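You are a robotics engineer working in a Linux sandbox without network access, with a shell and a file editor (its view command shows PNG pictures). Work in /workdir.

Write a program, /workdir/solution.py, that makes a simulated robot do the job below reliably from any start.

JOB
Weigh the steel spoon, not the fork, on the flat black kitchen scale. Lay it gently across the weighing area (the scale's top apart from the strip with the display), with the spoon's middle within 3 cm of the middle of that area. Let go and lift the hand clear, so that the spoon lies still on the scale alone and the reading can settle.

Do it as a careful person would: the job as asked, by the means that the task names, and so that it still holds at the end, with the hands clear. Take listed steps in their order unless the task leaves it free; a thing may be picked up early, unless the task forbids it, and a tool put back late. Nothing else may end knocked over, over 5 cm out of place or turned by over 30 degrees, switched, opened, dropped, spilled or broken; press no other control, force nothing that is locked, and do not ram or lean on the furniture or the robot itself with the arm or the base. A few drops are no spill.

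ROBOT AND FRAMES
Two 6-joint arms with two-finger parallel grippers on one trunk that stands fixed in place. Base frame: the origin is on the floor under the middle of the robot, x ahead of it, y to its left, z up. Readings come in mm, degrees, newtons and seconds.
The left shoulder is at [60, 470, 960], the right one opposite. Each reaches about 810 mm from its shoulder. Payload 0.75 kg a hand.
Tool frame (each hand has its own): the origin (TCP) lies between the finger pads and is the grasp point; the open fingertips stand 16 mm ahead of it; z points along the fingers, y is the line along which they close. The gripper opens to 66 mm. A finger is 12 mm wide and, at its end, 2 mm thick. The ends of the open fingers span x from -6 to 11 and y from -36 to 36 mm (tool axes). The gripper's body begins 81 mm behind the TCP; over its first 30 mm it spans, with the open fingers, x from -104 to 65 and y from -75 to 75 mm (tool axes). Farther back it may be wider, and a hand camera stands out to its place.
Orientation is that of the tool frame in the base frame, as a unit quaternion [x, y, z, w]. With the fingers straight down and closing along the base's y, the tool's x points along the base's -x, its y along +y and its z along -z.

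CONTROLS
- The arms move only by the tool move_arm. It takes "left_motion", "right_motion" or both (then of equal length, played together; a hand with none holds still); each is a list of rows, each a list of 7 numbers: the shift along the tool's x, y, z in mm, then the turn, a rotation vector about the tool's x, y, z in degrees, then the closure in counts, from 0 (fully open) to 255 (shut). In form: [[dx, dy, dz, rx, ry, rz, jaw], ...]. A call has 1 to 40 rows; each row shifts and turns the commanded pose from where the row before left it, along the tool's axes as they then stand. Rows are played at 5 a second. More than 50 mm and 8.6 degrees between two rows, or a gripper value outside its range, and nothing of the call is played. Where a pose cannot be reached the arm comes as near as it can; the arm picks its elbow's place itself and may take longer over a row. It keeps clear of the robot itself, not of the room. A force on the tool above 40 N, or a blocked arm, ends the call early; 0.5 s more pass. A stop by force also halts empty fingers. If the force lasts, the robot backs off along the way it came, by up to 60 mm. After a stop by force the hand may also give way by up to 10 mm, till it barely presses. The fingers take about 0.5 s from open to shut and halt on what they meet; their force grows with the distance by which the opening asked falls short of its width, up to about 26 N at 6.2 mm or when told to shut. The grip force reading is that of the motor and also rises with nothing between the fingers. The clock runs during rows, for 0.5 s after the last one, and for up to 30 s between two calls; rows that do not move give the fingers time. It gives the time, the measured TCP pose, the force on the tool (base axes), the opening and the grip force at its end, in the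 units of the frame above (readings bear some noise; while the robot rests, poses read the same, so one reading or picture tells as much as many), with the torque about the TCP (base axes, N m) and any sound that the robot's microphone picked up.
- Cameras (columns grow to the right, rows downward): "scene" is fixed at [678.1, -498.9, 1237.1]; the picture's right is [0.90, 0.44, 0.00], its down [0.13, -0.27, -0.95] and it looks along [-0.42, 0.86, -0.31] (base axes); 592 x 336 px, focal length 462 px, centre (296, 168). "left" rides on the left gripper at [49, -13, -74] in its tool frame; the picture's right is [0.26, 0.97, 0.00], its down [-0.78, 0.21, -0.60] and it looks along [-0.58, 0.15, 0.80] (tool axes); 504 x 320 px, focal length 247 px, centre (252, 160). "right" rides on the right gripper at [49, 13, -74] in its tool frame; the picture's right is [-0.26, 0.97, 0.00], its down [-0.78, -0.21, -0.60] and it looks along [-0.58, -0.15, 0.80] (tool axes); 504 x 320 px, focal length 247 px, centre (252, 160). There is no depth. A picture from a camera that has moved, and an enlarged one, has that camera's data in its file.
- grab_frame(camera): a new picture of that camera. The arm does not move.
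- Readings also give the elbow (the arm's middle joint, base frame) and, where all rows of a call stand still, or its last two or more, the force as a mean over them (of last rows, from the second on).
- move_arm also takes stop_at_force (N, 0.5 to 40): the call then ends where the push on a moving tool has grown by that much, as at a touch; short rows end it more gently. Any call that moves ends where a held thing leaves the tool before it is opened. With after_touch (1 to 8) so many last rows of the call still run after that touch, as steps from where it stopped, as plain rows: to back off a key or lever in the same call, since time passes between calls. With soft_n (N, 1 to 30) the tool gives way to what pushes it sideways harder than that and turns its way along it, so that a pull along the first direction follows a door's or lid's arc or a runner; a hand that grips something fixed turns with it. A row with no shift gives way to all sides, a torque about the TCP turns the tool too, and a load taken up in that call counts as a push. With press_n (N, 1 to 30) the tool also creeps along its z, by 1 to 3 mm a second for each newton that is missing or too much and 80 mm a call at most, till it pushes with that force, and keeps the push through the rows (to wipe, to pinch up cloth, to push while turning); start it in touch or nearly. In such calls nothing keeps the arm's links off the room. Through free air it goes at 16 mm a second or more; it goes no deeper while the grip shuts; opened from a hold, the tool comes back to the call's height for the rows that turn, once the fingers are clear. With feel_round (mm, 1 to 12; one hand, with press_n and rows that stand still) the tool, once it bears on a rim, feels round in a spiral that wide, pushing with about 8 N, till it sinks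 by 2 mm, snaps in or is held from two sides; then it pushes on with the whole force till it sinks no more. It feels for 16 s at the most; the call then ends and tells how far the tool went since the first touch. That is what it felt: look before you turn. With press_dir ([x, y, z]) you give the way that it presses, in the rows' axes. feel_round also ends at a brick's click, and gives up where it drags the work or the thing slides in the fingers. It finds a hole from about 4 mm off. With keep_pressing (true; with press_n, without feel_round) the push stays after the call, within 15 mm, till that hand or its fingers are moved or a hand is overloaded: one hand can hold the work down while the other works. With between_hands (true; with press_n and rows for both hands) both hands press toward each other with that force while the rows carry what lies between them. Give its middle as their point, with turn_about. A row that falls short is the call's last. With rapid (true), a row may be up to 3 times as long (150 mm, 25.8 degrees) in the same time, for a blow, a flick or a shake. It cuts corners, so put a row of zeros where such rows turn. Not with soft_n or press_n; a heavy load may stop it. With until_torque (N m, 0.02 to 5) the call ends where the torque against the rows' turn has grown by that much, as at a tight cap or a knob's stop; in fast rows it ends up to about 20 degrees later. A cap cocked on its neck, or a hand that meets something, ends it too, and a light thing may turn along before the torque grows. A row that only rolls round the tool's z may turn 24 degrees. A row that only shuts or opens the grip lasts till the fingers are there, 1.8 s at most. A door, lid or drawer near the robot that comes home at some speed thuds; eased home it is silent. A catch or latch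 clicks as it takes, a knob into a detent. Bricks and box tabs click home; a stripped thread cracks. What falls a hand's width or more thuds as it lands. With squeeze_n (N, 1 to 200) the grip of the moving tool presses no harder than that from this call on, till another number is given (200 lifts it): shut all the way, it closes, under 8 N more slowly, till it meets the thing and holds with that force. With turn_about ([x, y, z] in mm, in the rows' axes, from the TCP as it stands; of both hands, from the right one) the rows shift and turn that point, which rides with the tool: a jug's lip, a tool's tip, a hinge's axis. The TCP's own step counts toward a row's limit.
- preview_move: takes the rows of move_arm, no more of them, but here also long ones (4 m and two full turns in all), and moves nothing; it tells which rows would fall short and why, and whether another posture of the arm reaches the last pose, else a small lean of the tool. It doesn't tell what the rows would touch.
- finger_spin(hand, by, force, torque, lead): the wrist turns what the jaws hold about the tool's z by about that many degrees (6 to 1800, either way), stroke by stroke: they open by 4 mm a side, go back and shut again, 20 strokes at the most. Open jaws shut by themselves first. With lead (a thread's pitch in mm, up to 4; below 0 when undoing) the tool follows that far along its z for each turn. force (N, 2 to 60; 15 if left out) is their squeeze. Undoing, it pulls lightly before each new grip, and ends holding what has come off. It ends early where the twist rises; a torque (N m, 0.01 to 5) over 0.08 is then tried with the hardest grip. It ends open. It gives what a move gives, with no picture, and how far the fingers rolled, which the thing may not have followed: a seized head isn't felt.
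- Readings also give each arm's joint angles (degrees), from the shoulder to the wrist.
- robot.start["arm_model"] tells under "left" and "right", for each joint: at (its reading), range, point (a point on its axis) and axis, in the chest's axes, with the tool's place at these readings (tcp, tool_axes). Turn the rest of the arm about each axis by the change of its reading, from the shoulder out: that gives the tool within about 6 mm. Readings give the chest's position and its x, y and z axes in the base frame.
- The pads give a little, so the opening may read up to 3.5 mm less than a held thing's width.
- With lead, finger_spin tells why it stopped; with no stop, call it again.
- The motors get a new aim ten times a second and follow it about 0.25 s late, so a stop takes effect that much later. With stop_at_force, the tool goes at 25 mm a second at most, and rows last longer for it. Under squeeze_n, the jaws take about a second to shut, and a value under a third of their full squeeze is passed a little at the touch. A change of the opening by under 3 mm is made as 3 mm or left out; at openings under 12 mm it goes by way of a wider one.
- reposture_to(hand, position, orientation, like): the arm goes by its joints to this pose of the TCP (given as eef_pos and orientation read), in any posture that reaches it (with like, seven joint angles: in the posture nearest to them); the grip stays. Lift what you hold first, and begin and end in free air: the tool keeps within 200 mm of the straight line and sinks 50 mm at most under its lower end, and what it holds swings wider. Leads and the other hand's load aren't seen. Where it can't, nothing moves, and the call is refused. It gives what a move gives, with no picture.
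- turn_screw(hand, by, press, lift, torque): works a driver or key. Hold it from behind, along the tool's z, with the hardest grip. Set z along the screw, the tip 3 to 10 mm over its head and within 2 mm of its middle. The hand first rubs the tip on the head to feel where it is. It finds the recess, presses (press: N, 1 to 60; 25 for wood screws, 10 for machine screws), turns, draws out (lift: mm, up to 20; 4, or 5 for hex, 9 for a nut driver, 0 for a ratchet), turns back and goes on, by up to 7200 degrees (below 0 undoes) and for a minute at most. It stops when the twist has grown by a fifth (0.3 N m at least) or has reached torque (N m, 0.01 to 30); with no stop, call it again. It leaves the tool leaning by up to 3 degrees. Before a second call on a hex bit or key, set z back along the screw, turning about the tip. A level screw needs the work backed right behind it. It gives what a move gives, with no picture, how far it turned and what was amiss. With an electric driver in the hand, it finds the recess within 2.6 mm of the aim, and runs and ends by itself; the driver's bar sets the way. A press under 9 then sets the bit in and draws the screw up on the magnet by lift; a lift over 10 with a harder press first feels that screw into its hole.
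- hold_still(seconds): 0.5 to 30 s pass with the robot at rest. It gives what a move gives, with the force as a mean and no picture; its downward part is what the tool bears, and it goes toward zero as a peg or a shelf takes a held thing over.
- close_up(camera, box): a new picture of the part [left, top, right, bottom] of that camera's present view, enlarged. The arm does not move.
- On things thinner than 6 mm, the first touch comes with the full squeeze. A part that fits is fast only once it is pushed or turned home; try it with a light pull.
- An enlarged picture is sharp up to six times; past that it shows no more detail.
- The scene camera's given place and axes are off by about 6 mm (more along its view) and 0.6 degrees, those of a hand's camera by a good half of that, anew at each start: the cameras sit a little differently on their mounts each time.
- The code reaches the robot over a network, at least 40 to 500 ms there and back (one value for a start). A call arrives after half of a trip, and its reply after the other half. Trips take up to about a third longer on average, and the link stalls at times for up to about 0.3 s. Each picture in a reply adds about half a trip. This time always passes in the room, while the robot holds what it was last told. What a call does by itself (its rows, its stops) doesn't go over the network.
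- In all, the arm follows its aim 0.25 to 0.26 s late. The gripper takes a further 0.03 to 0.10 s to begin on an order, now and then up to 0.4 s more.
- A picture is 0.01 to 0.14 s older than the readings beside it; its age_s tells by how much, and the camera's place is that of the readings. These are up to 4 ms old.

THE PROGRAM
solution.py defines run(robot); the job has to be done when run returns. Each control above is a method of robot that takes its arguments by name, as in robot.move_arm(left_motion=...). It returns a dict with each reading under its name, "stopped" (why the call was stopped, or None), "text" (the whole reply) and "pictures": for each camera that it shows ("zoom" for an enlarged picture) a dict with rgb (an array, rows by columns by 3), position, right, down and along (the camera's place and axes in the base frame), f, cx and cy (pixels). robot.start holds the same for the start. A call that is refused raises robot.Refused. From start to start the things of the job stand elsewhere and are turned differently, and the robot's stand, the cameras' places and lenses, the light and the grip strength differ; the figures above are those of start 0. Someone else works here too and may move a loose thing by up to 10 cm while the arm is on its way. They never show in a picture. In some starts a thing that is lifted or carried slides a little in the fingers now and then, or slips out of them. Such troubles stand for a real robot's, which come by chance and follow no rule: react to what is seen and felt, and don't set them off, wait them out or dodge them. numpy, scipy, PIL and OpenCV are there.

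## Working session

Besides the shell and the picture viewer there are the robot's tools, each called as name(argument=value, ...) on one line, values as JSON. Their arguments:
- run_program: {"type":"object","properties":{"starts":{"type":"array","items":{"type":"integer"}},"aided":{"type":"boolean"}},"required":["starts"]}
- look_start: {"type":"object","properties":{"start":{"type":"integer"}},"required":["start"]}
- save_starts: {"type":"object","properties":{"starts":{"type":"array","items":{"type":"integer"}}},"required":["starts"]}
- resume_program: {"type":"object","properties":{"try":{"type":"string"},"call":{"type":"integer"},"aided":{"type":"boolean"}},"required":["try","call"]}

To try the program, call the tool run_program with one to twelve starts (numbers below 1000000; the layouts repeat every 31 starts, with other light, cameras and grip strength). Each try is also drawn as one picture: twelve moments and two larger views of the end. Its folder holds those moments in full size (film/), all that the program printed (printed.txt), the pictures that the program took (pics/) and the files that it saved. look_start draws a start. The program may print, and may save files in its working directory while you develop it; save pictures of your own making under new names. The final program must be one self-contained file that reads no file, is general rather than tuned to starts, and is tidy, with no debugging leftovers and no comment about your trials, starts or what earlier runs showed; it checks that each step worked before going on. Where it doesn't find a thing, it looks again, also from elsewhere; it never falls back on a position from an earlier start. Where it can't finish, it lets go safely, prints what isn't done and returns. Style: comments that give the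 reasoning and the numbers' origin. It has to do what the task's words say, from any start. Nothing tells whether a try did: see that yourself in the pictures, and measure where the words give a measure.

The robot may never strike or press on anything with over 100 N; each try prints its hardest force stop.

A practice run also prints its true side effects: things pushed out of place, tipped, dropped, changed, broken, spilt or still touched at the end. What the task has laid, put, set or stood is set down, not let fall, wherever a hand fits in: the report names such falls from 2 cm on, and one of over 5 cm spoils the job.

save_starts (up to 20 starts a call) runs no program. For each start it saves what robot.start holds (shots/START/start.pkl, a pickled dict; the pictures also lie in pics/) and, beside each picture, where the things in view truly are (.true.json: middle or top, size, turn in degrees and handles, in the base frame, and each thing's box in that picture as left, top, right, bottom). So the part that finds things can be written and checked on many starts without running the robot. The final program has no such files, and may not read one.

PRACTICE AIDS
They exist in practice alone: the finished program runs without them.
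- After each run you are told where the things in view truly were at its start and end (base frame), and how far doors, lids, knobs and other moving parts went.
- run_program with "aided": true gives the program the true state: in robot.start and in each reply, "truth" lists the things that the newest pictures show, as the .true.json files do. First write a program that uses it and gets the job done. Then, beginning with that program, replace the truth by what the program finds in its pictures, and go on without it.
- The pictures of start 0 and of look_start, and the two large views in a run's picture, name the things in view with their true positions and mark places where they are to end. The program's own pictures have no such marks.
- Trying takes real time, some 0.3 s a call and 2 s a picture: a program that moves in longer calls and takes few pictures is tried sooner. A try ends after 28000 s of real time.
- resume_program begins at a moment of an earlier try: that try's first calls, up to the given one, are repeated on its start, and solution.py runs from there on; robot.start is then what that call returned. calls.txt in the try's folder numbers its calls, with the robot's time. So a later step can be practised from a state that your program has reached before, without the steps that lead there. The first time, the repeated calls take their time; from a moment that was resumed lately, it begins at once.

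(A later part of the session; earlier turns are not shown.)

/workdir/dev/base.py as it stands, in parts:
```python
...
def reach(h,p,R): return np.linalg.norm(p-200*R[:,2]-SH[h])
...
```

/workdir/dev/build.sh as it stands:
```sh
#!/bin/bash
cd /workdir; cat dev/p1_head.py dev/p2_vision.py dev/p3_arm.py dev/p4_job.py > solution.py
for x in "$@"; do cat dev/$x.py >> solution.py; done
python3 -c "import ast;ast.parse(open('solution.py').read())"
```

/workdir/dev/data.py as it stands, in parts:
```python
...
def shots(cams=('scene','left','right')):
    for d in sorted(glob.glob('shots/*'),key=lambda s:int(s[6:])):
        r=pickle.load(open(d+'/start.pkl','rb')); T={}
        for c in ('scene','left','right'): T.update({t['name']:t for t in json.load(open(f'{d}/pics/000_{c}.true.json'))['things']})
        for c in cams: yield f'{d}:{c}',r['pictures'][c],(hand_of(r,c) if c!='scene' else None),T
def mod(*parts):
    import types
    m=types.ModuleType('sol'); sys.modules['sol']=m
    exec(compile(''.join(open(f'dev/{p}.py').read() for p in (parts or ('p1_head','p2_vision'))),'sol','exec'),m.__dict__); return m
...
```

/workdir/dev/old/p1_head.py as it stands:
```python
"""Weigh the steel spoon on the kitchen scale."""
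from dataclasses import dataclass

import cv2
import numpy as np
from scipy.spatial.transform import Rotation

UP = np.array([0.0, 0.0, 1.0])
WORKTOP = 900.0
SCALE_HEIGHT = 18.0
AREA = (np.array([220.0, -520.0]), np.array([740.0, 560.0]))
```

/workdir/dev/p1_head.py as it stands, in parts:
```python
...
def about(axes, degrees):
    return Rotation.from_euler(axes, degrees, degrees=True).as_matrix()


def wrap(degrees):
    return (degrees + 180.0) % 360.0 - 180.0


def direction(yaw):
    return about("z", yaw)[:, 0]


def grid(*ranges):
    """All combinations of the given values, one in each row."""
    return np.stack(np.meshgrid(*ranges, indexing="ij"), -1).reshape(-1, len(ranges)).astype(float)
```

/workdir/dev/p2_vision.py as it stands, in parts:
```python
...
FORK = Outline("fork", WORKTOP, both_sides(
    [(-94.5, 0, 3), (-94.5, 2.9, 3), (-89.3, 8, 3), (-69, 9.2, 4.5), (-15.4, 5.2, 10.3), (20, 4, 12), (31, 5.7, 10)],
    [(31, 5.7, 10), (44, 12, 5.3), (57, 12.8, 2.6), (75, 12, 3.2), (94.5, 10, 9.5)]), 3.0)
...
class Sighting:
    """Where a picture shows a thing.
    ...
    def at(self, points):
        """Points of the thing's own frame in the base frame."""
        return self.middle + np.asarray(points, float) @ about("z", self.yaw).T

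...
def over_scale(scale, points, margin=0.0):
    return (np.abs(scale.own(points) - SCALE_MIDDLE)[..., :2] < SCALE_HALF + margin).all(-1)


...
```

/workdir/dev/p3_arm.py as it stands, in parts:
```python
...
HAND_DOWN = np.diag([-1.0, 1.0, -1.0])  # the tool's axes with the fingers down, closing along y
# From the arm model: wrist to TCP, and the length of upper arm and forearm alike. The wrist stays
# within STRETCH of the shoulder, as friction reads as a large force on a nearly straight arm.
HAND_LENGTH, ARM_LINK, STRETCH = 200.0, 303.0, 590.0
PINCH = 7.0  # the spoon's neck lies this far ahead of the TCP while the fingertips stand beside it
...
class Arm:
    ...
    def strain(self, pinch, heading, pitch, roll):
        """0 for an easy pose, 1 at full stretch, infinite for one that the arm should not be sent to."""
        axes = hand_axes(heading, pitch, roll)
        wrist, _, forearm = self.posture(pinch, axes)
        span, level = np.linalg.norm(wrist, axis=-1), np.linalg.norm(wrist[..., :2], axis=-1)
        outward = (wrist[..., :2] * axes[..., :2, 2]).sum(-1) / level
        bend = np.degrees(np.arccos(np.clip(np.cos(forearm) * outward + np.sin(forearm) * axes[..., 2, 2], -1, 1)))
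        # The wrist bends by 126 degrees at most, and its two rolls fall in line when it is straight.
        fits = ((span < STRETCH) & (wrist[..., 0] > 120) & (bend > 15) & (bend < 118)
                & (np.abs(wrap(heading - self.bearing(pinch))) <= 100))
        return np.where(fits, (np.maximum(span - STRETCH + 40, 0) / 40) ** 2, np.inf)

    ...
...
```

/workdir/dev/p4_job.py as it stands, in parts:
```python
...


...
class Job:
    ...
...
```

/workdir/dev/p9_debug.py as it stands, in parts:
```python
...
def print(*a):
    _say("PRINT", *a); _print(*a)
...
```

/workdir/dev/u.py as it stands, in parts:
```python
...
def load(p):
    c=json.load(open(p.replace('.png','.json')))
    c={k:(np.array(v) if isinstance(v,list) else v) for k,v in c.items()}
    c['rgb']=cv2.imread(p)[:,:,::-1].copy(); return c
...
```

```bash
            count = int(max(np.linalg.norm(pinch - start), 5 * np.linalg.norm(angles - start_angles)) / step) + 1
            share = np.linspace(0, 1, count + 1)[:, None]
            pinches = start + share * (pinch - start)
            axes = hand_axes(*(start_angles + share * (angles - start_angles)).T)
            poses = [self.command(pinches[0], axes[0])]
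            for k, lift in enumerate(np.diff(self.posture(pinches, axes)[1])):
                # Where the shoulder has to turn (by over 0.15 degrees), a row first takes up its play.
                if abs(lift) * count > np.radians(0.15) and self.lead != float(lift > 0):
                    self.lead = float(lift > 0)
                    poses.append(self.command(pinches[k], axes[k]))
                poses.append(self.command(pinches[k + 1], axes[k + 1]))
            self.send([[*(a.T @ (q - p)), *Rotation.from_matrix(a.T @ b).as_rotvec(degrees=True), self.jaw]
                       for (p, a), (q, b) in zip(poses, poses[1:])])
            self.lead = np.clip(self.lead + (pinch[2] - self.pinch[2]) / self.play(pinch), 0, 1)
            if within and np.linalg.norm(pinch - self.pinch) < within:
                break

    def nudge(self, rise):
        """Shift the command up or down as it stands, and tell which share of that the hand followed."""
        before = self.pinch[2]
        self.send([[*(self.axes.T @ (rise * UP)), 0, 0, 0, self.jaw]])
        risen = self.pinch[2] - before
        self.lead = np.clip(self.lead + (rise - risen) / self.play(self.pinch), 0, 1)
        return risen / rise

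    def touch_down(self, levels, step):
        """Sink until the hand stops following, which should be at one of the levels; tell whether it did.

        The force readings drown in friction, but a hand that stands on something stays behind its
        command, pressing with about 1.4 N for each mm. Friction may hold it back for a step or
        two as well, so more is asked for where nothing is expected. Most of the push is taken back.
        """
        stalls = 0
        for _ in range(60):
            stalls = stalls + 1 if self.nudge(-step) < 0.4 else 0
            if stalls >= (3 if np.abs(self.pinch[2] - np.array(levels)).min() < 7 else 6):
                self.nudge((stalls - 1.5) * step)
                return True
            if self.pinch[2] < min(levels) - 14:
                break
        return False

    def grip(self, jaw, rows=1):
        steps = np.linspace(self.jaw, jaw, rows + 1)[1:]
        self.jaw = jaw
        self.send([[0] * 6 + [value] for value in (*steps, jaw)])

    def rise(self):
        """Go straight up to a height at which the hand can travel freely."""
        if self.pinch[2] < WORKTOP + 80:
            self.move(np.r_[self.pinch[:2], WORKTOP + 90], step=12.0)

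    def park(self):
        """Wait high in front of the own shoulder, out of the other arm's way."""
        spot = self.shoulder + [270, -np.sign(self.shoulder[1]) * 60, 160]
        if np.linalg.norm(self.pinch - spot) > 40:
            self.rise()
            self.move(spot, (self.bearing(spot), 0, 0))

    def view(self, box=None):
        robot = self.job.robot
        if box is None:
            picture = robot.grab_frame(camera=self.side)["pictures"][self.side]
        else:
            picture = robot.close_up(camera=self.side, box=box)["pictures"]["zoom"]
        return View(picture, self.tcp, self.axes, self.opening)

    def list_lookouts(self):
        """Poses to look from, as rows of pinch point and angles: 100 to 250 mm over the worktop's near half."""
        ys = self.shoulder[1] - np.sign(self.shoulder[1]) * np.arange(0, 601, 40)
        poses = grid(range(250, 571, 40), ys, WORKTOP + np.arange(100, 251, 50),
                     np.arange(-90, 91, 22.5), range(-10, 41, 10), [0])
        return poses[self.strain(poses[:, :3], *poses[:, 3:].T) < 0.5]

    def outlook(self, poses, targets, opening):
        """How well each pose would show each target (a set of points): 0 not at all, 1 well.

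        The fingers hide most of the picture, so points have to be 20 pixels clear of them and of
        the border. An outline takes 0.6 pixels per mm to show well, and a little more is better.
        """
        picture, tcp, own_axes = self.mount
        view = View(picture, tcp, own_axes, opening)
        axes = hand_axes(*poses[:, 3:].T)
        local = (targets.reshape(1, -1, 3) - (poses[:, :3] - PINCH * axes[:, :, 2])[:, None]) @ axes
        room = view.sample(cv2.distanceTransform(view.clear, cv2.DIST_L2, 3), view.project(tcp + local @ own_axes.T))
        rays = own_axes.T @ (view.origin - tcp) - local
        detail = view.focal * (rays * axes[:, None, 2]).sum(2) / (rays ** 2).sum(2)
        quality = np.minimum(room / 20, 1) * np.interp(detail, [0.25, 0.6, 1.1], [0, 0.85, 1])
        quality = quality.reshape(len(poses), len(targets), -1)
        return (quality.min(2) + quality.mean(2)) / 2


E
cat > dev/p4_job.py <<'E'
# ------------------------------------------------------------------------------------- the job

GRASP = np.array([10.0, 0.0, 0.0])  # on the neck, at the spoon's balance point, so that it hangs level
STAND = 12.0  # the pinch point's height with the fingertips on a surface: 9 mm upright, 15 leaning
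HOVER = 26.0  # the fingertips' height while lining up: twice the cutlery's height
CARRY = 42.0  # clears the 18 mm scale, and is low enough for a spoon that slips to come to no harm
GOOD_ENOUGH = 20.0  # of the 30 mm allowed; the rest covers the measurement's error
ATTEMPTS, LOOKS = 8, 16
CELLS = grid(range(300, 701, 40), range(-400, 521, 40), [WORKTOP])
# Leaning the fingers away from the shoulder gains reach. At over 35 degrees of pitch the
# gripper's body would come near the scale, and a roll lifts one fingertip off the worktop.
LEANS = grid(range(0, 36, 5), range(-8, 9, 4))
LEAN_COST = (LEANS[:, 0] / 30) ** 2 + (LEANS[:, 1] / 10) ** 2


@dataclass
class Plan:
    """How the spoon is taken and laid down. The lean stays the same, so that it arrives level."""
    arm: Arm
    flip: float  # the hand's heading less the spoon's yaw: 0 or 180
    lean: np.ndarray
    yaw: float  # the spoon's yaw when laid down
    middle: np.ndarray = None  # where it is laid on the worktop for the other hand, if not on the scale

    def pose(self, middle, yaw, height):
        return np.r_[(middle + about("z", yaw) @ GRASP)[:2], height], (wrap(yaw + self.flip), *self.lean)


def grasp_costs(arm, middle, yaw, flip):
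    """For each lean, the strain of holding a spoon that lies so, at carrying height."""
    pinch = np.r_[(middle + about("z", yaw) @ GRASP)[:2], WORKTOP + STAND + CARRY]
    return arm.strain(pinch, wrap(yaw + flip), *LEANS.T)


def direct_plan(arms, middle, yaw, scale):
    """The cost and plan of the easiest way for one hand to bring a spoon that lies so onto the scale."""
    goal = scale.at(WEIGHING_MIDDLE)
    best = np.inf, None
    for arm in arms:
        for flip in (0.0, 180.0):
            taking = grasp_costs(arm, middle, yaw, flip) + LEAN_COST
            # Parallel to the strip, the spoon keeps farthest from the display and the button.
            for turn in (-90, 90, -70, 70, -110, 110, -50, 50, -130, 130) if np.isfinite(taking.min()) else ():
                costs = taking + grasp_costs(arm, goal, scale.yaw + turn, flip) + abs(abs(turn) - 90) / 10
                if costs.min() < best[0]:
                    best = costs.min(), Plan(arm, flip, LEANS[costs.argmin()], wrap(scale.yaw + turn))
    return best


def relay_plan(arms, spoon, scale, fork):
    """The easiest way to lay the spoon on a free spot from which a hand can bring it to the scale."""
    tines = fork.at(fork.extent)
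    corners = scale.at(SCALE_MIDDLE + grid([-1, 1], [-1, 1], [0]) * np.r_[SCALE_HALF, 0])
    # There is surely worktop between the things that lie on it.
    taken = np.r_[spoon.at(spoon.extent), corners, tines][:, :2]
    low, high = taken.min(0) - 5, taken.max(0) + 5
    taking = [(arm, flip, grasp_costs(arm, spoon.middle, spoon.yaw, flip) + LEAN_COST)
              for arm in arms for flip in (0.0, 180.0)]
    best = np.inf, None
    for x, y, turn in grid(np.arange(low[0], high[0], 15), np.arange(low[1], high[1], 15), (0, -20, 20, -40, 40)):
        middle, yaw = np.array([x, y, spoon.middle[2]]), wrap(spoon.yaw + turn)
        shape = middle + spoon.extent @ about("z", yaw).T
        # 25 mm from the scale and 30 from the fork cover the cameras' error and leave room for a finger.
        if ((shape[:, :2] < low).any() or (shape[:, :2] > high).any() or over_scale(scale, shape, 25).any()
                or np.linalg.norm((shape[:, None] - tines)[..., :2], axis=2).min() < 30):
            continue
        for arm, flip, costs in taking:
            if costs.min() < best[0]:
                costs = costs + grasp_costs(arm, middle, yaw, flip) + abs(turn) / 50
            if costs.min() < best[0]:
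                # The second pick counts double, so that the spot lies well within the other hand's reach.
                total = costs.min() + 2 * direct_plan(arms, middle, yaw, scale)[0]
                if total < best[0]:
                    best = total, Plan(arm, flip, LEANS[costs.argmin()], yaw, middle)
    return best[1]


class Job:
    def __init__(self, robot):
        self.robot, self.reading = robot, robot.start
        self.arms = [Arm(self, "left"), Arm(self, "right")]
        self.arm = None  # the arm at work; the other one is parked
        self.view = None  # its last look, as long as it has not moved since
        self.known = {}  # for each outline, where the thing was last seen or laid
        self.source = None  # the pose in which the held spoon was picked up
        self.unseen_scale = None  # where the scale stood when the carrying hand could not make it out

    def use(self, arm):
        if arm is not self.arm:
            for other in self.arms:
                if other is not arm:
                    other.park()
            self.arm = arm

    # Finding things

    def look_at(self, targets, weights, tried):
        """Look from the pose that shows most of the weighted targets, avoiding those already tried."""
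        options = []
        for arm in self.arms:
            poses = arm.lookouts
            score = np.log(arm.outlook(poses, targets, 66.0) @ weights + 1e-9)
            # Of views that are about as good, take a near one, and with the same arm.
            score -= np.linalg.norm(poses[:, :3] - arm.pinch, axis=1) / 8000 + np.abs(poses[:, 3] - arm.angles[0]) / 4000
            score -= 0.15 * (self.arm not in (None, arm))
            # Glare that hides an edge from one place is gone from another.
            for pinch in tried:
                score -= 0.3 * (np.linalg.norm(poses[:, :3] - pinch, axis=1) < 70)
            options.append((score.max(), arm, poses[score.argmax()]))
        _, arm, pose = max(options, key=lambda option: option[0])
        self.use(arm)
        arm.rise()
        arm.jaw = OPEN
        arm.move(pose[:3], pose[3:])
        tried.append(pose[:3])
        self.view = arm.view()

    def confirm(self, sighting):
        """Check and refine a sighting of the present look in an enlarged picture; None if it is wrong."""
        pixels = self.view.project(sighting.apparent(sighting.extent))
        size = np.array(self.view.clear.shape[::-1])
        half = size / 2 * np.clip(1.35 * (np.ptp(pixels, axis=0) / size).max(), 0.25, 1.0)
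        centre = np.clip((pixels.min(0) + pixels.max(0)) / 2, half, size - half)
        zoom = self.arm.view([int(v) for v in (*(centre - half), *(centre + half))])
        found = zoom.search(sighting.outline, sighting, 25.0, 8.0)
        if not found or found[0].seen.min() < 0.6:
            return None
        best = found[0]
        if best.outline is not SCALE:
            return best if zoom.beats_rival(best) else None
        # The display looks the same both ways round; the white T on the button tells them apart.
        here, opposite = (zoom.shades(best, grid(range(-6, 7), range(-6, 7), [0]) + side * TARE_BUTTON)
                          for side in (1, -1))
        if min(len(here), len(opposite)) > 100 and np.ptp(opposite) > 2 * np.ptp(here):
            best.yaw = wrap(best.yaw + 180)
        return best

    def find(self, outline, also=np.empty((0, 3))):
        """Look where the thing was last, then over the worktop, until a close-up confirms it.

        The first look also takes in the points also.
        """
        last = self.known.get(outline)
        hints = [np.r_[last.at(last.extent), also]] if last else []
        # The chance that the thing is in a cell: highest where it was, or else between the arms.
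        centre, spread = (last.middle, 150.0) if last else (np.array([450.0, 0.0, WORKTOP]), 350.0)
        chances = np.exp(-0.5 * (np.linalg.norm(CELLS - centre, axis=1) / spread) ** 2) + 0.02
        tried, hinted = [], False
        for look in range(LOOKS):
            if look or self.view is None:
                hinted = bool(hints)
                if hinted:
                    self.look_at(hints.pop(0)[None], np.ones(1), tried)
                else:
                    self.look_at(CELLS[:, None], chances, tried)
            chances *= 1 - 0.9 * self.arm.outlook(np.r_[self.arm.pinch, self.arm.angles][None], CELLS[:, None], 66.0)[0]
            for sighting in self.view.search(outline)[:3]:
                if sighting.seen.min() >= 0.7 and sighting.detail >= 0.45:
                    confirmed = self.confirm(sighting)
                    if confirmed:
                        self.known[outline] = confirmed
                        return confirmed
                elif not hints or not hinted:
                    hints.append(sighting.at(sighting.extent))  # half hidden or far off: worth a look of its own
        raise Setback(f"the {outline.name} was not found")

    def survey(self):
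        """Find scale and spoon. A spoon that was laid on the scale is to show in the same picture."""
        spoon, scale = self.known.get(SPOON), self.known.get(SCALE)
        if spoon and over_scale(scale, spoon.middle):
            return self.find(SCALE, spoon.at(spoon.extent)), self.find(SPOON)
        return self.find(SCALE), self.find(SPOON)

    # Handling the spoon

    def pick_up(self, spoon, scale, plan):
        """Pinch the spoon's neck and lift it. Gives the pinch point's height over what the spoon lay on."""
        arm = plan.arm
        self.use(arm)
        # Near the scale's rim, the fingertips may come to stand on the scale or beside it.
        levels = [level + STAND for level, possible in (
            (SCALE_TOP, over_scale(scale, spoon.at(GRASP), 35)),
            (WORKTOP, not over_scale(scale, spoon.at(GRASP), -35))) if possible]
        arm.jaw = OPEN
        arm.move(*plan.pose(spoon.middle, spoon.yaw, levels[0] + HOVER + 20), step=25.0)
        # From close by, the camera shares the fingers' error of place, so that it drops out.
        for _ in range(5):
            view = arm.view()
            found = view.search(SPOON, spoon, 35.0, 12.0)
            if not found or found[0].seen.reshape(2, 2).max(1).min() < 0.25 or not view.beats_rival(found[0]):
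                raise Setback("the spoon is no longer under the hand")
            spoon = self.known[SPOON] = found[0]
            pinch, angles = plan.pose(spoon.middle, spoon.yaw, levels[0] + HOVER)
            miss = np.abs((pinch - arm.pinch) @ about("z", spoon.yaw))
            if arm.jaw == AJAR and (miss < [5, 4, 10]).all() and abs(wrap(angles[0] - arm.angles[0])) < 3:
                break
            arm.jaw = AJAR
            arm.move(pinch, angles, step=12.0, within=3.0)
        else:
            raise Setback("the hand could not be lined up with the spoon")
        arm.move(np.r_[pinch[:2], levels[0] + 9], angles, step=5.0)
        if not arm.touch_down(levels, 2.5):
            raise Setback("the fingertips found nothing to stand on beside the spoon")
        touch = arm.pinch
        level = min(levels, key=lambda height: abs(height - touch[2])) - STAND
        arm.grip(SHUT, rows=5)
        if not 3.5 < arm.opening < 17:  # the neck is 8 to 11 mm wide
            raise Setback(f"the fingers closed to {arm.opening:.1f} mm, so they do not hold the spoon's neck")
        self.source = touch, angles
        stand = touch[2] - level
        arm.move(np.r_[touch[:2], WORKTOP + stand + CARRY], angles, step=8.0, within=4.0)
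        self.check_hold()
        return stand

    def check_hold(self):
        if self.arm.opening < 3.5:
            raise Setback("the spoon is no longer between the fingers")

    def carry(self, pinch, angles):
        """Travel level in legs of 70 mm, each of which corrects the height and checks the hold."""
        arm = self.arm
        start, start_angles = arm.pinch, arm.angles
        legs = int(max(np.linalg.norm(pinch - start) / 70, abs(angles[0] - start_angles[0]) / 25)) + 1
        for share in np.arange(1, legs + 1) / legs:
            waypoint = np.r_[(start + share * (pinch - start))[:2], pinch[2]]
            arm.move(waypoint, start_angles + share * (angles - start_angles), step=15.0)
            self.check_hold()

    def sight_scale(self, scale, angles, height):
        """Carry the spoon to where the display shows past the fingers, and place the scale anew.

        That takes out the arm's error in the posture that counts, and tells if the scale has been moved.
        """
        arm = self.arm
        for shift in (0, 55, -55):
            offsets = grid(range(-40, 21, 10), range(-80, 81, 10), [0])
            pinches = scale.at(WEIGHING_MIDDLE + offsets + [0, shift, 0])
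            pinches[:, 2] = height
            poses = np.c_[pinches, np.tile(angles, (len(pinches), 1))]
            shown = arm.outlook(poses, scale.at(SCALE.points[None, ::4] + [0, shift, 0]), arm.opening)[:, 0]
            costs = arm.strain(pinches, *angles) / 4 - shown + np.linalg.norm(offsets, axis=1) / 400
            if np.isfinite(costs.min()):
                self.carry(pinches[costs.argmin()], angles)
                found = arm.view().search(SCALE, scale, 110.0, 32.0)
                if found:
                    return found[0]
        # If the scale has stood at this place through two attempts, it is only glare that hides it.
        before, self.unseen_scale = self.unseen_scale, scale
        if before and np.linalg.norm((before.middle - scale.middle)[:2]) < 20:
            return scale
        raise Setback("the scale's display is not where it was")

    def set_down(self, pinch, angles):
        """Carry the spoon over a place, lower it until it is borne, and let go."""
        arm = self.arm
        self.carry(np.r_[pinch[:2], max(arm.pinch[2], pinch[2] + 15)], angles)
        arm.move(pinch + 9 * UP, angles, step=5.0, within=3.0)
        if not arm.touch_down([pinch[2]], 1.5):  # 1.5 mm in a row's 0.2 s is a gentle touch
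            raise Setback("nothing bears the spoon where it should lie")
        self.check_hold()
        self.let_go()

    def let_go(self):
        """Open slowly, from the present width on so that nothing is flicked, and rise."""
        arm = self.arm
        if arm.jaw == SHUT:
            if self.source:
                spoon = self.known[SPOON]
                spoon.yaw = wrap(spoon.yaw + arm.angles[0] - self.source[1][0])
                spoon.middle = np.r_[(arm.pinch - about("z", spoon.yaw) @ GRASP)[:2], spoon.middle[2]]
            self.source = None
            arm.jaw = min(int(SHUT * (1 - (arm.opening - 3) / 66)), SHUT)
            arm.grip(min(AJAR, max(arm.jaw - 70, OPEN)), rows=4)
        arm.rise()

    def move_spoon(self, scale, spoon):
        """Bring the spoon onto the scale or, if no hand can do that alone, nearer to it."""
        plan = direct_plan(self.arms, spoon.middle, spoon.yaw, scale)[1]
        plan = plan or relay_plan(self.arms, spoon, scale, self.find(FORK))
        if plan is None:
            raise Setback("no hand can bring the spoon to the scale")
        stand = self.pick_up(spoon, scale, plan)
        if plan.middle is not None:
            self.set_down(*plan.pose(plan.middle, plan.yaw, WORKTOP + stand))
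            return
        _, angles = plan.pose(scale.middle, plan.yaw, 0.0)
        seen = self.known[SCALE] = self.sight_scale(scale, angles, WORKTOP + stand + CARRY)
        self.set_down(*plan.pose(seen.at(WEIGHING_MIDDLE), plan.yaw + seen.yaw - scale.yaw, SCALE_TOP + stand))

    def recover(self):
        """After a setback, leave the spoon lying and the hand empty and raised.

        A held spoon goes back to where it came from; failing that, down where it is.
        """
        arm = self.arm
        for tries in range(3 if arm else 0):
            try:
                if self.source and arm.opening > 3.5:
                    if tries == 0:
                        arm.move(np.r_[arm.pinch[:2], max(arm.pinch[2], WORKTOP + STAND + CARRY)], step=8.0)
                        self.set_down(*self.source)
                    else:
                        arm.touch_down([WORKTOP + STAND, SCALE_TOP + STAND], 2.0)
                self.let_go()
                return
            except (Setback, self.robot.Refused) as trouble:
                print(f"While letting go: {trouble}.")


def run(robot):
    job = Job(robot)
    state = "the spoon is not on the scale"
    for attempts_left in range(ATTEMPTS, -1, -1):
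        try:
            scale, spoon = job.survey()
            if over_scale(scale, spoon.middle):
                # Both as they appear to the camera, so that the error of its pose drops out.
                offset = np.linalg.norm((spoon.apparent([0, 0, 0]) - scale.apparent(WEIGHING_MIDDLE))[:2])
                state = f"the spoon lies on the scale, {offset:.0f} mm from the middle of the weighing area"
                if offset < GOOD_ENOUGH:
                    job.arm.park()
                    robot.hold_still(seconds=2.0)  # for the reading to settle
                    print(f"Done: {state}.")
                    return
            if attempts_left:
                state = "the spoon has not been seen lying on the scale"
                job.move_spoon(scale, spoon)
        except (Setback, robot.Refused) as trouble:
            print(f"Setback: {trouble}.")
            job.recover()
    print(f"Not done: {state}.")
E
cat > dev/p9_debug.py <<'E'


import pickle, time, traceback
np.set_printoptions(precision=1, suppress=True, linewidth=220)
_LOG, _TXT = [], []
_run = run
_PICS = True
def _say(*a):
    _TXT.append(" ".join(str(x) for x in a))
class _Spy:
    def __init__(s, robot):
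        s._r = robot; s.start = robot.start; s.Refused = robot.Refused; s.last = robot.start; s.n = 0
    def __getattr__(s, name):
        f = getattr(s._r, name)
        def call(**k):
            r = f(**k); s.n += 1
            if "left_eef_pos" in r: s.last = {a: b for a, b in r.items() if a != "pictures"}
            if name == "move_arm":
                h = "left" if "left_motion" in k else "right"
                extra = [f"{a}: {r[a]}" for a in r if "reach" in a or "sound" in a or "heard" in a]
                _say(f"  #{s.n} t={r['t']} {h[0]} rows={len(k[h+'_motion'])} p={r[h+'_eef_pos']} F={r[h+'_ft_force']} o={r[h+'_opening']} g={r[h+'_grip_force']}", r["stopped"] or "", *extra)
            for c, p in r.get("pictures", {}).items():
                _say(f"  #{s.n} picture {c}")
                _LOG.append(dict(tag=f"{s.n}{c[0]}", h=k.get("camera", c), pic=p, r=s.last, truth=r.get("truth")))
            return r
        return call
def _short(v):
    if isinstance(v, Sighting): return f"<{v.middle} yaw {v.yaw:.1f} tilt {v.tilt} sl {v.slope:.1f} sup {(v.support*100).astype(int)} seen {(v.seen*100).astype(int)} d {v.detail:.2f}>"
    if isinstance(v, Plan): return f"<{v.arm.side} flip {v.flip} lean {v.lean} spot {v.middle} yaw {v.yaw:.0f}>"
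    if isinstance(v, list): return "[" + ", ".join(_short(x) for x in v) + "]"
    if isinstance(v, tuple): return "(" + ", ".join(_short(x) for x in v) + ")"
    if isinstance(v, float): return f"{v:.1f}"
    return str(v)
def _wrap(cls, name, before=None, after=None):
    f = getattr(cls, name)
    def g(self, *a, **k):
        if before: before(self, *a, **k)
        r = f(self, *a, **k)
        if after: after(self, r, *a, **k)
        return r
    setattr(cls, name, g)
def _scene(job):
    if not _PICS: return
    c = job.robot.start["pictures"]["scene"]; d = job.arm.pinch - c["position"]; z = d @ c["along"]
    u = np.array([c["cx"] + c["f"] * (d @ c["right"]) / z, c["cy"] + c["f"] * (d @ c["down"]) / z])
    size = np.array(c["rgb"].shape[1::-1]); half = size / 2 * max(330 * c["f"] / z / size[0], 1 / 6); u = np.clip(u, half, size - half)
    job.robot.close_up(camera="scene", box=[int(v) for v in (*(u - half), *(u + half))])
_wrap(View, "search", after=lambda s, r, o, *a, **k: _say("search", o.name, f"f={s.focal:.0f}", _short(r)))
_wrap(Arm, "move", after=lambda s, r, p, *a, **k: _say("    move err", s.pinch - p, "at", s.pinch, s.angles, f"lead {s.lead:.2f}"))
_wrap(Arm, "touch_down", after=lambda s, r, levels, step: _say("NOTE touch", r, s.pinch, s.angles, np.array(levels)))
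_wrap(Job, "pick_up", before=lambda s, spoon, scale, plan: _say("NOTE plan", _short(plan)), after=lambda s, r, *a: (_say("NOTE lifted", s.arm.pinch, s.arm.opening, _short(r)), _scene(s)))
_wrap(Job, "let_go", before=lambda s: _say("NOTE let go", s.arm.pinch, s.arm.opening))
_print = print
def print(*a):
    _say("PRINT", *a); _print(*a)
def run(robot):
    try:
        _run(_Spy(robot))
    except Exception:
        _say(traceback.format_exc()); _print(traceback.format_exc()[-600:])
    finally:
        pickle.dump(_LOG, open("log.pkl", "wb")); open("trace.txt", "w").write("\n".join(_TXT) + "\n")
E
dev/build.sh p9_debug
python3 - <<'E'
s=open('dev/ev.py').read()
s=s.replace("m.DISPLAY","m.SCALE").replace("v=m.View(p,h)","v=m.View(p,*h); G=m.Sighting(O,c,yaw,0.,np.zeros(2),h[0])")
s=s.replace("v.place(O.points,[*c,yaw,0,0,0])","G.apparent(O.points)").replace("f=v.search(O,z,c+[5,-6,0],45.,yaw+np.arange(-12,13,6.))","G.middle=c+[5,-6,0]; f=v.search(O,G,45.,12.)").replace("v.search(O,z)","v.search(O)")
s=s.replace("(round(s.merit,2),round(s.detail,2),s.seen.round(1))","(round(float(s.merit),2),round(float(s.detail),2),s.seen.round(1).tolist())")
open('dev/ev.py','w').write(s)
E
export OMP_NUM_THREADS=1 OPENBLAS_NUM_THREADS=1; python3 dev/ev.py display f | cut -c1-200;  python3 dev/ev.py spoon | cut -c1-200
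```

```text
265 pictures 114 visible 2 missed 7 with false 53 s
MISS 006_start2:7:rlook 0.87 0.41 [] []
MISS 006_start2:9:rhover30 1.0 0.39 [] []
FALSE 006_start1:3:llook 0.0 [347.] [(1.59, 0.34, [1.0, 1.0, 1.0, 1.0])]
FALSE 006_start2:8:rhover70 1.0 [28. 41.] [(1.9, 0.37, [1.0, 1.0, 1.0, 1.0]), (1.41, 0.45, [1.0, 1.0, 1.0, 1.0])]
FALSE 006_start21:7:rhover30 0.32 [40.] [(1.11, 0.56, [0.0, 1.0, 0.5, 0.8])]
FALSE 006_start6:7:rlook 1.0 [94.] [(1.48, 0.38, [1.0, 1.0, 1.0, 1.0])]
FALSE 006_start7:6:rhover70 1.0 [  5. 234.] [(1.32, 0.34, [0.9, 0.9, 1.0, 0.0]), (1.14, 0.36, [1.0, 0.6, 0.2, 1.0])]
FALSE shots/2:left 1.0 [  7. 315.] [(1.9, 0.72, [1.0, 1.0, 1.0, 1.0]), (1.12, 0.59, [0.4, 0.9, 1.0, 0.0])]
FALSE 007_start21:119:l305l 0.8 [ 9. 68.] [(1.3, 1.35, [0.8, 0.9, 1.0, 0.0]), (1.22, 0.74, [0.4, 1.0, 1.0, 0.0])]
161 pictures 64 visible 1 missed 16 with false 62 s
MISS 006_start29:1:lsurvey 0.8 0.39 [] []
```

```bash
cd /workdir; cat > dev/t8.py <<'E'
from data import *
import time,types
m=mod('p1_head','p2_vision','p3_arm','p4_job')
def S(o,c,yaw): return m.Sighting(o,np.array(c,float),yaw,0.,np.zeros(2),np.zeros(3))
for n,p,h,T in list(shots(('scene',)))[:31]:
    r=pickle.load(open(n.split(':')[0]+'/start.pkl','rb')); job=m.Job(types.SimpleNamespace(start=r))
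    try:
        sc=S(m.SCALE,np.array(T['kitchen scale pan']['top'])-[104,0,0],0.); sp=S(m.SPOON,np.array(T['dessert spoon']['centre'])-[0,0,6],-90.)
    except KeyError: print(n,'?'); continue
    fk=S(m.FORK,sc.at([86+90,-220,-18]),-90.)
    t=time.time(); c,pl=m.direct_plan(job.arms,sp.middle,sp.yaw,sc); txt=''
    if pl is None:
        pl=m.relay_plan(job.arms,sp,sc,fk)
        if pl: c,p2=m.direct_plan(job.arms,pl.middle,pl.yaw,sc); txt=f'then {p2.arm.side} {p2.lean} {p2.yaw}'
    print(n,sp.middle[:2],sc.middle[:2],round(c,2),pl and (pl.arm.side,pl.flip,pl.lean,pl.yaw,pl.middle),txt,round(time.time()-t,1))
print(len(job.arms[0].lookouts)); t=time.time(); q=job.arms[0].outlook(job.arms[0].lookouts,m.CELLS[:,None],66.); print(time.time()-t)
ch=np.exp(-0.5*(np.linalg.norm(m.CELLS-[450,0,900],axis=1)/350)**2)+0.02; tot=ch.sum()
for i in range(6):
    s=q@ch; k=s.argmax(); ch*=1-.9*q[k]; print(job.arms[0].lookouts[k],round(ch.sum()/tot,2))
E
python3 dev/t8.py | sed 's/array//g; s/np.float64//g'
```

```text
shots/0:scene [465.  38.] [384. 264.] 0.89 ('left', 0.0, ([20.,  4.]), -90.0, None)  0.0
shots/1:scene [428. -44.] [384. 171.] 1.62 ('left', 0.0, ([30.,  4.]), -90.0, None)  0.0
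shots/2:scene [432. -40.] [434. 160.] 1.6 ('left', 0.0, ([30.,  4.]), -90.0, None)  0.0
shots/3:scene [389.   3.] [384. 289.] 0.46 ('left', 0.0, ([20.,  0.]), -90.0, None)  0.0
shots/4:scene [383.  -2.] [429. 230.] 0.47 ('left', 0.0, ([20.,  0.]), -90.0, None)  0.0
shots/5:scene [422. -16.] [344. 230.] 1.03 ('left', 0.0, ([25.,  4.]), -90.0, None)  0.0
shots/6:scene [349.  29.] [384. 340.] 0.06 ('left', 0.0, ([5., 0.]), -90.0, None)  0.0
shots/7:scene [412. -97.] [384. 167.] 2.83 ('left', 0.0, ([35.,  8.]), -90.0, None)  0.0
shots/8:scene [502.  66.] [384. 341.] 1.07 ('left', 0.0, ([25.,  4.]), -90.0, None)  0.0
shots/9:scene [410.  76.] [384. 403.] 0.07 ('left', 0.0, ([5., 0.]), -90.0, None)  0.0
shots/10:scene [356.  81.] [423. 230.] 0.07 ('left', 0.0, ([5., 0.]), -90.0, None)  0.0
shots/11:scene [342.  62.] [384. 312.] 0.0 ('left', 0.0, ([0., 0.]), -90.0, None)  0.0
shots/12:scene [421.  24.] [470. 330.] 0.52 ('left', 0.0, ([20.,  0.]), -90.0, None)  0.0
shots/13:scene [382. -26.] [384. 174.] 0.74 ('left', 0.0, ([25.,  0.]), -90.0, None)  0.0
shots/14:scene [372. 111.] [449. 280.] 0.12 ('left', 0.0, ([5., 0.]), -90.0, None)  0.0
shots/15:scene [401.  75.] [434. 338.] 0.03 ('left', 0.0, ([5., 0.]), -90.0, None)  0.0
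shots/16:scene [465.  22.] [468. 280.] 1.08 ('left', 0.0, ([25.,  4.]), -90.0, None)  0.0
shots/17:scene [471.  46.] [384. 389.] 0.86 ('left', 0.0, ([20.,  4.]), -90.0, None)  0.0
shots/18:scene [349. -52.] [330. 230.] 0.76 ('left', 0.0, ([25.,  0.]), -90.0, None)  0.0
shots/19:scene [453.  -7.] [384. 282.] 1.35 ('left', 0.0, ([30.,  4.]), -90.0, None)  0.0
shots/20:scene [373. -67.] [384. 175.] 1.24 ('left', 0.0, ([30.,  0.]), -90.0, None)  0.0
shots/21:scene [ 450. -110.] [434.  98.] inf None  0.2
shots/22:scene [ 351. -113.] [384.  98.] 1.88 ('left', 0.0, ([35.,  4.]), -90.0, None)  0.0
shots/23:scene [566. -81.] [434. 149.] 1.77 ('right', 180.0, ([35., -4.]), (-70.0), ([450.  , -56.89, 900.  ])) then left [35.  0.] -90.0 0.2
shots/24:scene [402.   5.] [331. 230.] 0.53 ('left', 0.0, ([20.,  0.]), -90.0, None)  0.0
shots/25:scene [384. -23.] [384. 171.] 0.73 ('left', 0.0, ([25.,  0.]), -90.0, None)  0.0
shots/26:scene [383.   1.] [347. 280.] 0.45 ('left', 0.0, ([20.,  0.]), -90.0, None)  0.0
shots/27:scene [474.  28.] [384. 344.] 1.14 ('left', 0.0, ([25.,  4.]), -90.0, None)  0.0
shots/28:scene [422. -34.] [434. 275.] 1.32 ('left', 0.0, ([30.,  4.]), -90.0, None)  0.0
shots/29:scene [ 448. -108.] [350. 230.] 0.11 ('right', 180.0, ([15.,  0.]), (-90.0), ([351.  ,  21.11, 900.  ])) then left [10.  0.] -90.0 0.4
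shots/30:scene [438. -58.] [434. 189.] 2.08 ('left', 0.0, ([35.,  4.]), -90.0, None)  0.0
13933
0.6546239852905273
[ 370.    189.99 1100.    -90.    -10.      0.  ] 0.8
[ 410.    229.99 1100.    -45.    -10.      0.  ] 0.68
[ 370.     29.99 1100.    -67.5    20.      0.  ] 0.59
[ 330.    349.99 1150.      0.    -10.      0.  ] 0.52
[ 490.     29.99 1050.    -45.     30.      0.  ] 0.46
[ 290.    -10.01 1050.    -67.5    10.      0.  ] 0.41
```

```bash
cd /workdir; python3 - <<'E'
s=open('dev/p3_arm.py').read()
s=s.replace('''# From the arm model: wrist to TCP, and the length of upper arm and forearm alike. The wrist stays
# within STRETCH of the shoulder, as friction reads as a large force on a nearly straight arm.
HAND_LENGTH, ARM_LINK, STRETCH = 200.0, 303.0, 590.0''','''# From the arm model: wrist to TCP, and the length of upper arm and forearm alike. The wrist stays
# within STRETCH of the shoulder, as on a straighter arm friction reads as the 40 N that stop it.
HAND_LENGTH, ARM_LINK, STRETCH = 200.0, 303.0, 596.0''')
s=s.replace('''"""0 for an easy pose, 1 at full stretch, infinite for one that the arm should not be sent to."""''','''"""0 for an easy pose, 3 at full stretch, infinite for one that the arm should not be sent to."""''')
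s=s.replace("np.where(fits, (np.maximum(span - STRETCH + 40, 0) / 40) ** 2, np.inf)","np.where(fits, np.interp(STRETCH - span, [0, 8, 20, 45], [3, 1, 0.4, 0]), np.inf)")
s=s.replace("An outline takes 0.6 pixels","An outline takes 0.5 pixels").replace("[0.25, 0.6, 1.1], [0, 0.85, 1]","[0.28, 0.5, 1.1], [0, 0.82, 1]")
s=s.replace("*poses[:, 3:].T) < 0.5]","*poses[:, 3:].T) < 0.4]")
open('dev/p3_arm.py','w').write(s)
s=open('dev/p4_job.py').read()
s=s.replace('''# Leaning the fingers away from the shoulder gains reach. At over 35 degrees of pitch the
# gripper's body would come near the scale, and a roll lifts one fingertip off the worktop.
LEANS = grid(range(0, 36, 5), range(-8, 9, 4))
LEAN_COST = (LEANS[:, 0] / 30) ** 2 + (LEANS[:, 1] / 10) ** 2
''','''# Leaning the fingers away from the shoulder gains reach. But at 40 degrees of pitch the gripper's
# body is only 20 mm higher than the scale, and a roll lifts one fingertip off the worktop.
LEANS = grid(range(0, 41, 5), range(-12, 13, 4))
LEAN_COST = (LEANS[:, 0] / 30) ** 2 + (LEANS[:, 1] / 10) ** 2 + 2.0 * (LEANS[:, 0] > 35)
RELAY_COST = 2.5  # handling the spoon twice counts nearly as much as an arm at full stretch
''')
s=s.replace('"""The easiest way to lay the spoon on a free spot from which a hand can bring it to the scale."""','"""The cost and plan of laying the spoon on a free spot from which a hand can bring it to the scale."""')
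s=s.replace("(0, -20, 20, -40, 40)):","range(-140, 141, 20)):")
s=s.replace('''                # The second pick counts double, so that the spot lies well within the other hand's reach.
                total = costs.min() + 2 * direct_plan(arms, middle, yaw, scale)[0]
''','''                total = costs.min() / 2 + direct_plan(arms, middle, yaw, scale)[0]
''').replace("abs(turn) / 50","abs(turn) / 100").replace("if costs.min() < best[0]:\n                costs = costs +","if costs.min() / 2 < best[0]:\n                costs = costs +").replace("if costs.min() < best[0]:\n                total","if costs.min() / 2 < best[0]:\n                total")
s=s.replace("    return best[1]\n","    return best\n")
open('dev/p4_job.py','w').write(s)
s=open('dev/t8.py').read()
s=s.replace('''    if pl is None:
        pl=m.relay_plan(job.arms,sp,sc,fk)
        if pl: c,p2=m.direct_plan(job.arms,pl.middle,pl.yaw,sc); txt=f'then {p2.arm.side} {p2.lean} {p2.yaw}'
''','''    if c<1.8: continue
    c1,p1=m.relay_plan(job.arms,sp,sc,fk)
    if p1: c2,p2=m.direct_plan(job.arms,p1.middle,p1.yaw,sc); txt=f'RELAY {c1:.1f} {p1.arm.side} {p1.lean} {p1.middle} {p1.yaw} then {c2:.1f} {p2.arm.side} {p2.flip} {p2.lean} {p2.yaw}'
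''')
open('dev/t8.py','w').write(s)
E
python3 dev/t8.py | sed 's/array//g; s/np.float64//g'
```

```text
shots/7:scene [412. -97.] [384. 167.] 2.92 ('left', 0.0, ([35.,  8.]), -90.0, None) RELAY 1.1 right [5. 0.] [385.   -42.89 900.  ] -90.0 then 1.0 left 0.0 [25.  0.] -90.0 0.7
shots/21:scene [ 450. -110.] [434.  98.] inf None RELAY 5.8 right [10.  4.] [480.   -97.17 900.  ] 130.0 then 4.5 left 180.0 [40.  0.] 90.0 0.3
shots/22:scene [ 351. -113.] [384.  98.] 1.89 ('left', 0.0, ([35.,  4.]), -90.0, None) RELAY 1.9 right [0. 0.] [ 371.51 -112.17  900.  ] -70.0 then 1.8 left 0.0 [35.  0.] -90.0 0.7
shots/23:scene [566. -81.] [434. 149.] inf None RELAY 3.0 right [35. -4.] [450.   -56.89 900.  ] -70.0 then 1.8 left 0.0 [35.  0.] -90.0 0.4
shots/29:scene [ 448. -108.] [350. 230.] 8.2 ('left', 0.0, ([40., 12.]), -90.0, None) RELAY 0.2 right [15.  0.] [351.    21.11 900.  ] -90.0 then 0.1 left 0.0 [10.  0.] -90.0 0.9
shots/30:scene [438. -58.] [434. 189.] 2.12 ('left', 0.0, ([35.,  4.]), -90.0, None) RELAY 1.6 right [20.  0.] [435.   -18.89 900.  ] -90.0 then 1.3 left 0.0 [25.  4.] -90.0 0.6
13773
0.6498878002166748
[ 370.    189.99 1100.    -90.    -10.      0.  ] 0.79
[ 410.    229.99 1100.    -45.    -10.      0.  ] 0.66
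[ 370.    -50.01 1050.    -67.5    30.      0.  ] 0.56
[ 330.    349.99 1150.      0.    -10.      0.  ] 0.49
[ 450.    109.99 1100.    -67.5    20.      0.  ] 0.43
[ 450.    309.99 1100.      0.    -10.      0.  ] 0.38
```

```bash
cd /workdir; python3 - <<'E'
s=open('dev/p4_job.py').read()
a=s.index("    # There is surely worktop between"); b=s.index("        for arm, flip, costs in taking:")
s=s[:a]+'''    # There is surely worktop between the things that lie on it. The spoon rests on its keel, which
    # is kept 12 mm inside that stretch, so that the fingertips have something to stand on too.
    taken = np.r_[spoon.at(spoon.extent), corners, tines][:, :2]
    low, high = taken.min(0) + 12, taken.max(0) - 12
    taking = [(arm, flip, grasp_costs(arm, spoon.middle, spoon.yaw, flip) + LEAN_COST)
              for arm in arms for flip in (0.0, 180.0)]
    best = np.inf, None
    for x, y, turn in grid(np.arange(low[0], high[0], 10), np.arange(low[1], high[1], 10), range(-140, 141, 20)):
        middle, yaw = np.array([x, y, spoon.middle[2]]), wrap(spoon.yaw + turn)
        shape = middle + np.r_[[(-80, 0, 0), (70, 0, 0)], spoon.extent] @ about("z", yaw).T
        # 20 mm from the scale and 30 from the fork cover the cameras' error and leave room for a finger.
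        if ((shape[:2, :2] < low - 1).any() or (shape[:2, :2] > high).any() or over_scale(scale, shape, 20).any()
                or np.linalg.norm((shape[:, None] - tines)[..., :2], axis=2).min() < 30):
            continue
'''+s[b:]
s=s.replace('''        plan = direct_plan(self.arms, spoon.middle, spoon.yaw, scale)[1]
        plan = plan or relay_plan(self.arms, spoon, scale, self.find(FORK))
''','''        cost, plan = direct_plan(self.arms, spoon.middle, spoon.yaw, scale)
        if cost > RELAY_COST + 0.5:
            onward, relay = relay_plan(self.arms, spoon, scale, self.find(FORK))
            if RELAY_COST + onward < cost:
                plan = relay
''')
s=s.replace("def direction(yaw)","def direction(yaw)")
open('dev/p4_job.py','w').write(s)
s=open('dev/p1_head.py').read()
s=s.replace('''def direction(yaw):
    return about("z", yaw)[:, 0]


''','')
open('dev/p1_head.py','w').write(s)
E
python3 dev/t8.py | sed 's/array//g; s/np.float64//g' | head -6; dev/build.sh p9_debug
```

```text
shots/7:scene [412. -97.] [384. 167.] 2.92 ('left', 0.0, ([35.,  8.]), -90.0, None) RELAY 0.8 right [5. 0.] [372.   -35.89 900.  ] -90.0 then 0.8 left 0.0 [20.  0.] -90.0 1.7
shots/21:scene [ 450. -110.] [434.  98.] inf None RELAY 3.8 right [5. 0.] [ 422.   -100.17  900.  ] -90.0 then 3.8 left 0.0 [35. 12.] -90.0 0.9
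shots/22:scene [ 351. -113.] [384.  98.] 1.89 ('left', 0.0, ([35.,  4.]), -90.0, None) RELAY 1.5 right [0. 0.] [ 343.51 -100.17  900.  ] -90.0 then 1.5 left 0.0 [30.  4.] -90.0 2.1
shots/23:scene [566. -81.] [434. 149.] inf None RELAY 2.7 right [35. -4.] [422.   -49.89 900.  ] -90.0 then 1.6 left 0.0 [30.  4.] -90.0 1.0
shots/29:scene [ 448. -108.] [350. 230.] 8.2 ('left', 0.0, ([40., 12.]), -90.0, None) RELAY 0.2 right [10.  0.] [338.    13.11 900.  ] -90.0 then 0.1 left 0.0 [10.  0.] -90.0 1.7
shots/30:scene [438. -58.] [434. 189.] 2.12 ('left', 0.0, ([35.,  4.]), -90.0, None) RELAY 1.3 right [20.  0.] [422.   -16.89 900.  ] -90.0 then 1.1 left 0.0 [25.  0.] -90.0 1.4
```

run_program(starts=[0,21,23])

```text
start 0: the program ran to its end; ended at 86 s after 58 calls; force stops 0; side effects: none; picture: runs/009_start0/film.png
truly, at the start (base frame, mm): dessert spoon middle [465.0, 38.0, 906.0], turned -90.0 degrees; kitchen scale pan top [488.0, 264.0, 918.0], turned -90.0 degrees; kitchen scale tare button middle [384.0, 209.0, 919.0], slid to -0.0 (shut 0.0, open 2.0); kitchen scale middle [470.0, 264.0, 909.0], turned -90.0 degrees; fork middle [560.0, 44.0, 906.0], turned -90.0 degrees
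truly, at the end (base frame, mm): dessert spoon middle [490.0, 277.0, 924.0], turned -88.0 degrees; kitchen scale pan top [487.0, 264.0, 918.0], turned -90.0 degrees; kitchen scale tare button middle [383.0, 209.0, 919.0], slid to -0.0 (shut 0.0, open 2.0); kitchen scale middle [469.0, 264.0, 909.0], turned -90.0 degrees; cleaning cloth middle [471.0, 765.0, 906.0], its own corners [[443.0, 892.0, 904.0], [408.0, 656.0, 904.0], [411.0, 655.0, 906.0], [445.0, 889.0, 906.0]], 56% lying open
truly, parts that move: kitchen scale tare button slides from 0 (shut) to 2 (open) mm: -0 at the start, -0 to -0 on the way, -0 at the end; caddy lid turns from 0 (shut) to 75 (open) degrees: -0 at the start, -0 to -0 on the way, -0 at the end
Done: the spoon lies on the scale, 13 mm from the middle of the weighing area.

start 21: the program ran to its end; ended at 328 s after 153 calls; force stops 0; side effects: none; picture: runs/009_start21/film.png
truly, at the start (base frame, mm): dessert spoon middle [450.0, -110.0, 906.0], turned -90.0 degrees; kitchen scale pan top [538.0, 98.0, 918.0], turned -90.0 degrees; kitchen scale tare button middle [434.0, 43.0, 919.0], slid to -0.0 (shut 0.0, open 2.0); kitchen scale middle [520.0, 98.0, 909.0], turned -90.0 degrees; fork middle [610.0, -122.0, 906.0], turned -90.0 degrees
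truly, at the end (base frame, mm): dessert spoon middle [473.0, -84.0, 906.0], turned 130.0 degrees; kitchen scale pan top [538.0, 98.0, 918.0], turned -90.0 degrees; kitchen scale tare button middle [434.0, 43.0, 919.0], slid to -0.0 (shut 0.0, open 2.0); kitchen scale middle [520.0, 98.0, 909.0], turned -90.0 degrees; fork middle [610.0, -122.0, 906.0], turned -90.0 degrees
truly, parts that move: kitchen scale tare button slides from 0 (shut) to 2 (open) mm: -0 at the start, -0 to -0 on the way, -0 at the end; caddy lid turns from 0 (shut) to 75 (open) degrees: -0 at the start, -0 to -0 on the way, -0 at the end
Setback: the spoon is no longer under the hand.
Setback: the spoon is no longer under the hand.
Setback: the spoon is no longer under the hand.
Setback: the spoon is no longer under the hand.
Setback: the spoon is no longer under the hand.
Setback: the spoon is no longer under the hand.
Setback: the spoon is no longer under the hand.
Not done: the spoon has not been seen lying on the scale.

start 23: the program ran to its end; ended at 274 s after 127 calls; force stops 0; side effects: none; picture: runs/009_start23/film.png
truly, at the start (base frame, mm): dessert spoon middle [566.0, -81.0, 906.0], turned -90.0 degrees; kitchen scale pan top [538.0, 149.0, 918.0], turned -90.0 degrees; kitchen scale tare button middle [434.0, 94.0, 919.0], slid to -0.0 (shut 0.0, open 2.0); kitchen scale middle [520.0, 149.0, 909.0], turned -90.0 degrees; fork middle [610.0, -71.0, 906.0], turned -90.0 degrees
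truly, at the end (base frame, mm): dessert spoon middle [566.0, -81.0, 906.0], turned -90.0 degrees; kitchen scale pan top [538.0, 149.0, 918.0], turned -90.0 degrees; fork middle [610.0, -71.0, 906.0], turned -90.0 degrees; kitchen scale tare button middle [434.0, 94.0, 919.0], slid to -0.0 (shut 0.0, open 2.0); kitchen scale middle [520.0, 149.0, 909.0], turned -90.0 degrees; tea towel middle [866.0, -66.0, 901.0], its own corners [[806.0, 112.0, 901.0], [782.0, -228.0, 901.0], [786.0, -230.0, 902.0], [811.0, 108.0, 903.0]], 55% lying open
truly, parts that move: kitchen scale tare button slides from 0 (shut) to 2 (open) mm: -0 at the start, -0 to -0 on the way, -0 at the end; caddy lid turns from 0 (shut) to 75 (open) degrees: -0 at the start, -0 to -0 on the way, -0 at the end
Setback: the spoon is no longer under the hand.
Setback: the spoon is no longer under the hand.
Setback: the spoon is no longer under the hand.
Setback: the spoon is no longer under the hand.
Setback: the spoon is no longer under the hand.
Setback: the spoon is no longer under the hand.
Setback: the spoon is no longer under the hand.
Setback: the spoon is no longer under the hand.
Not done: the spoon has not been seen lying on the scale.
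```

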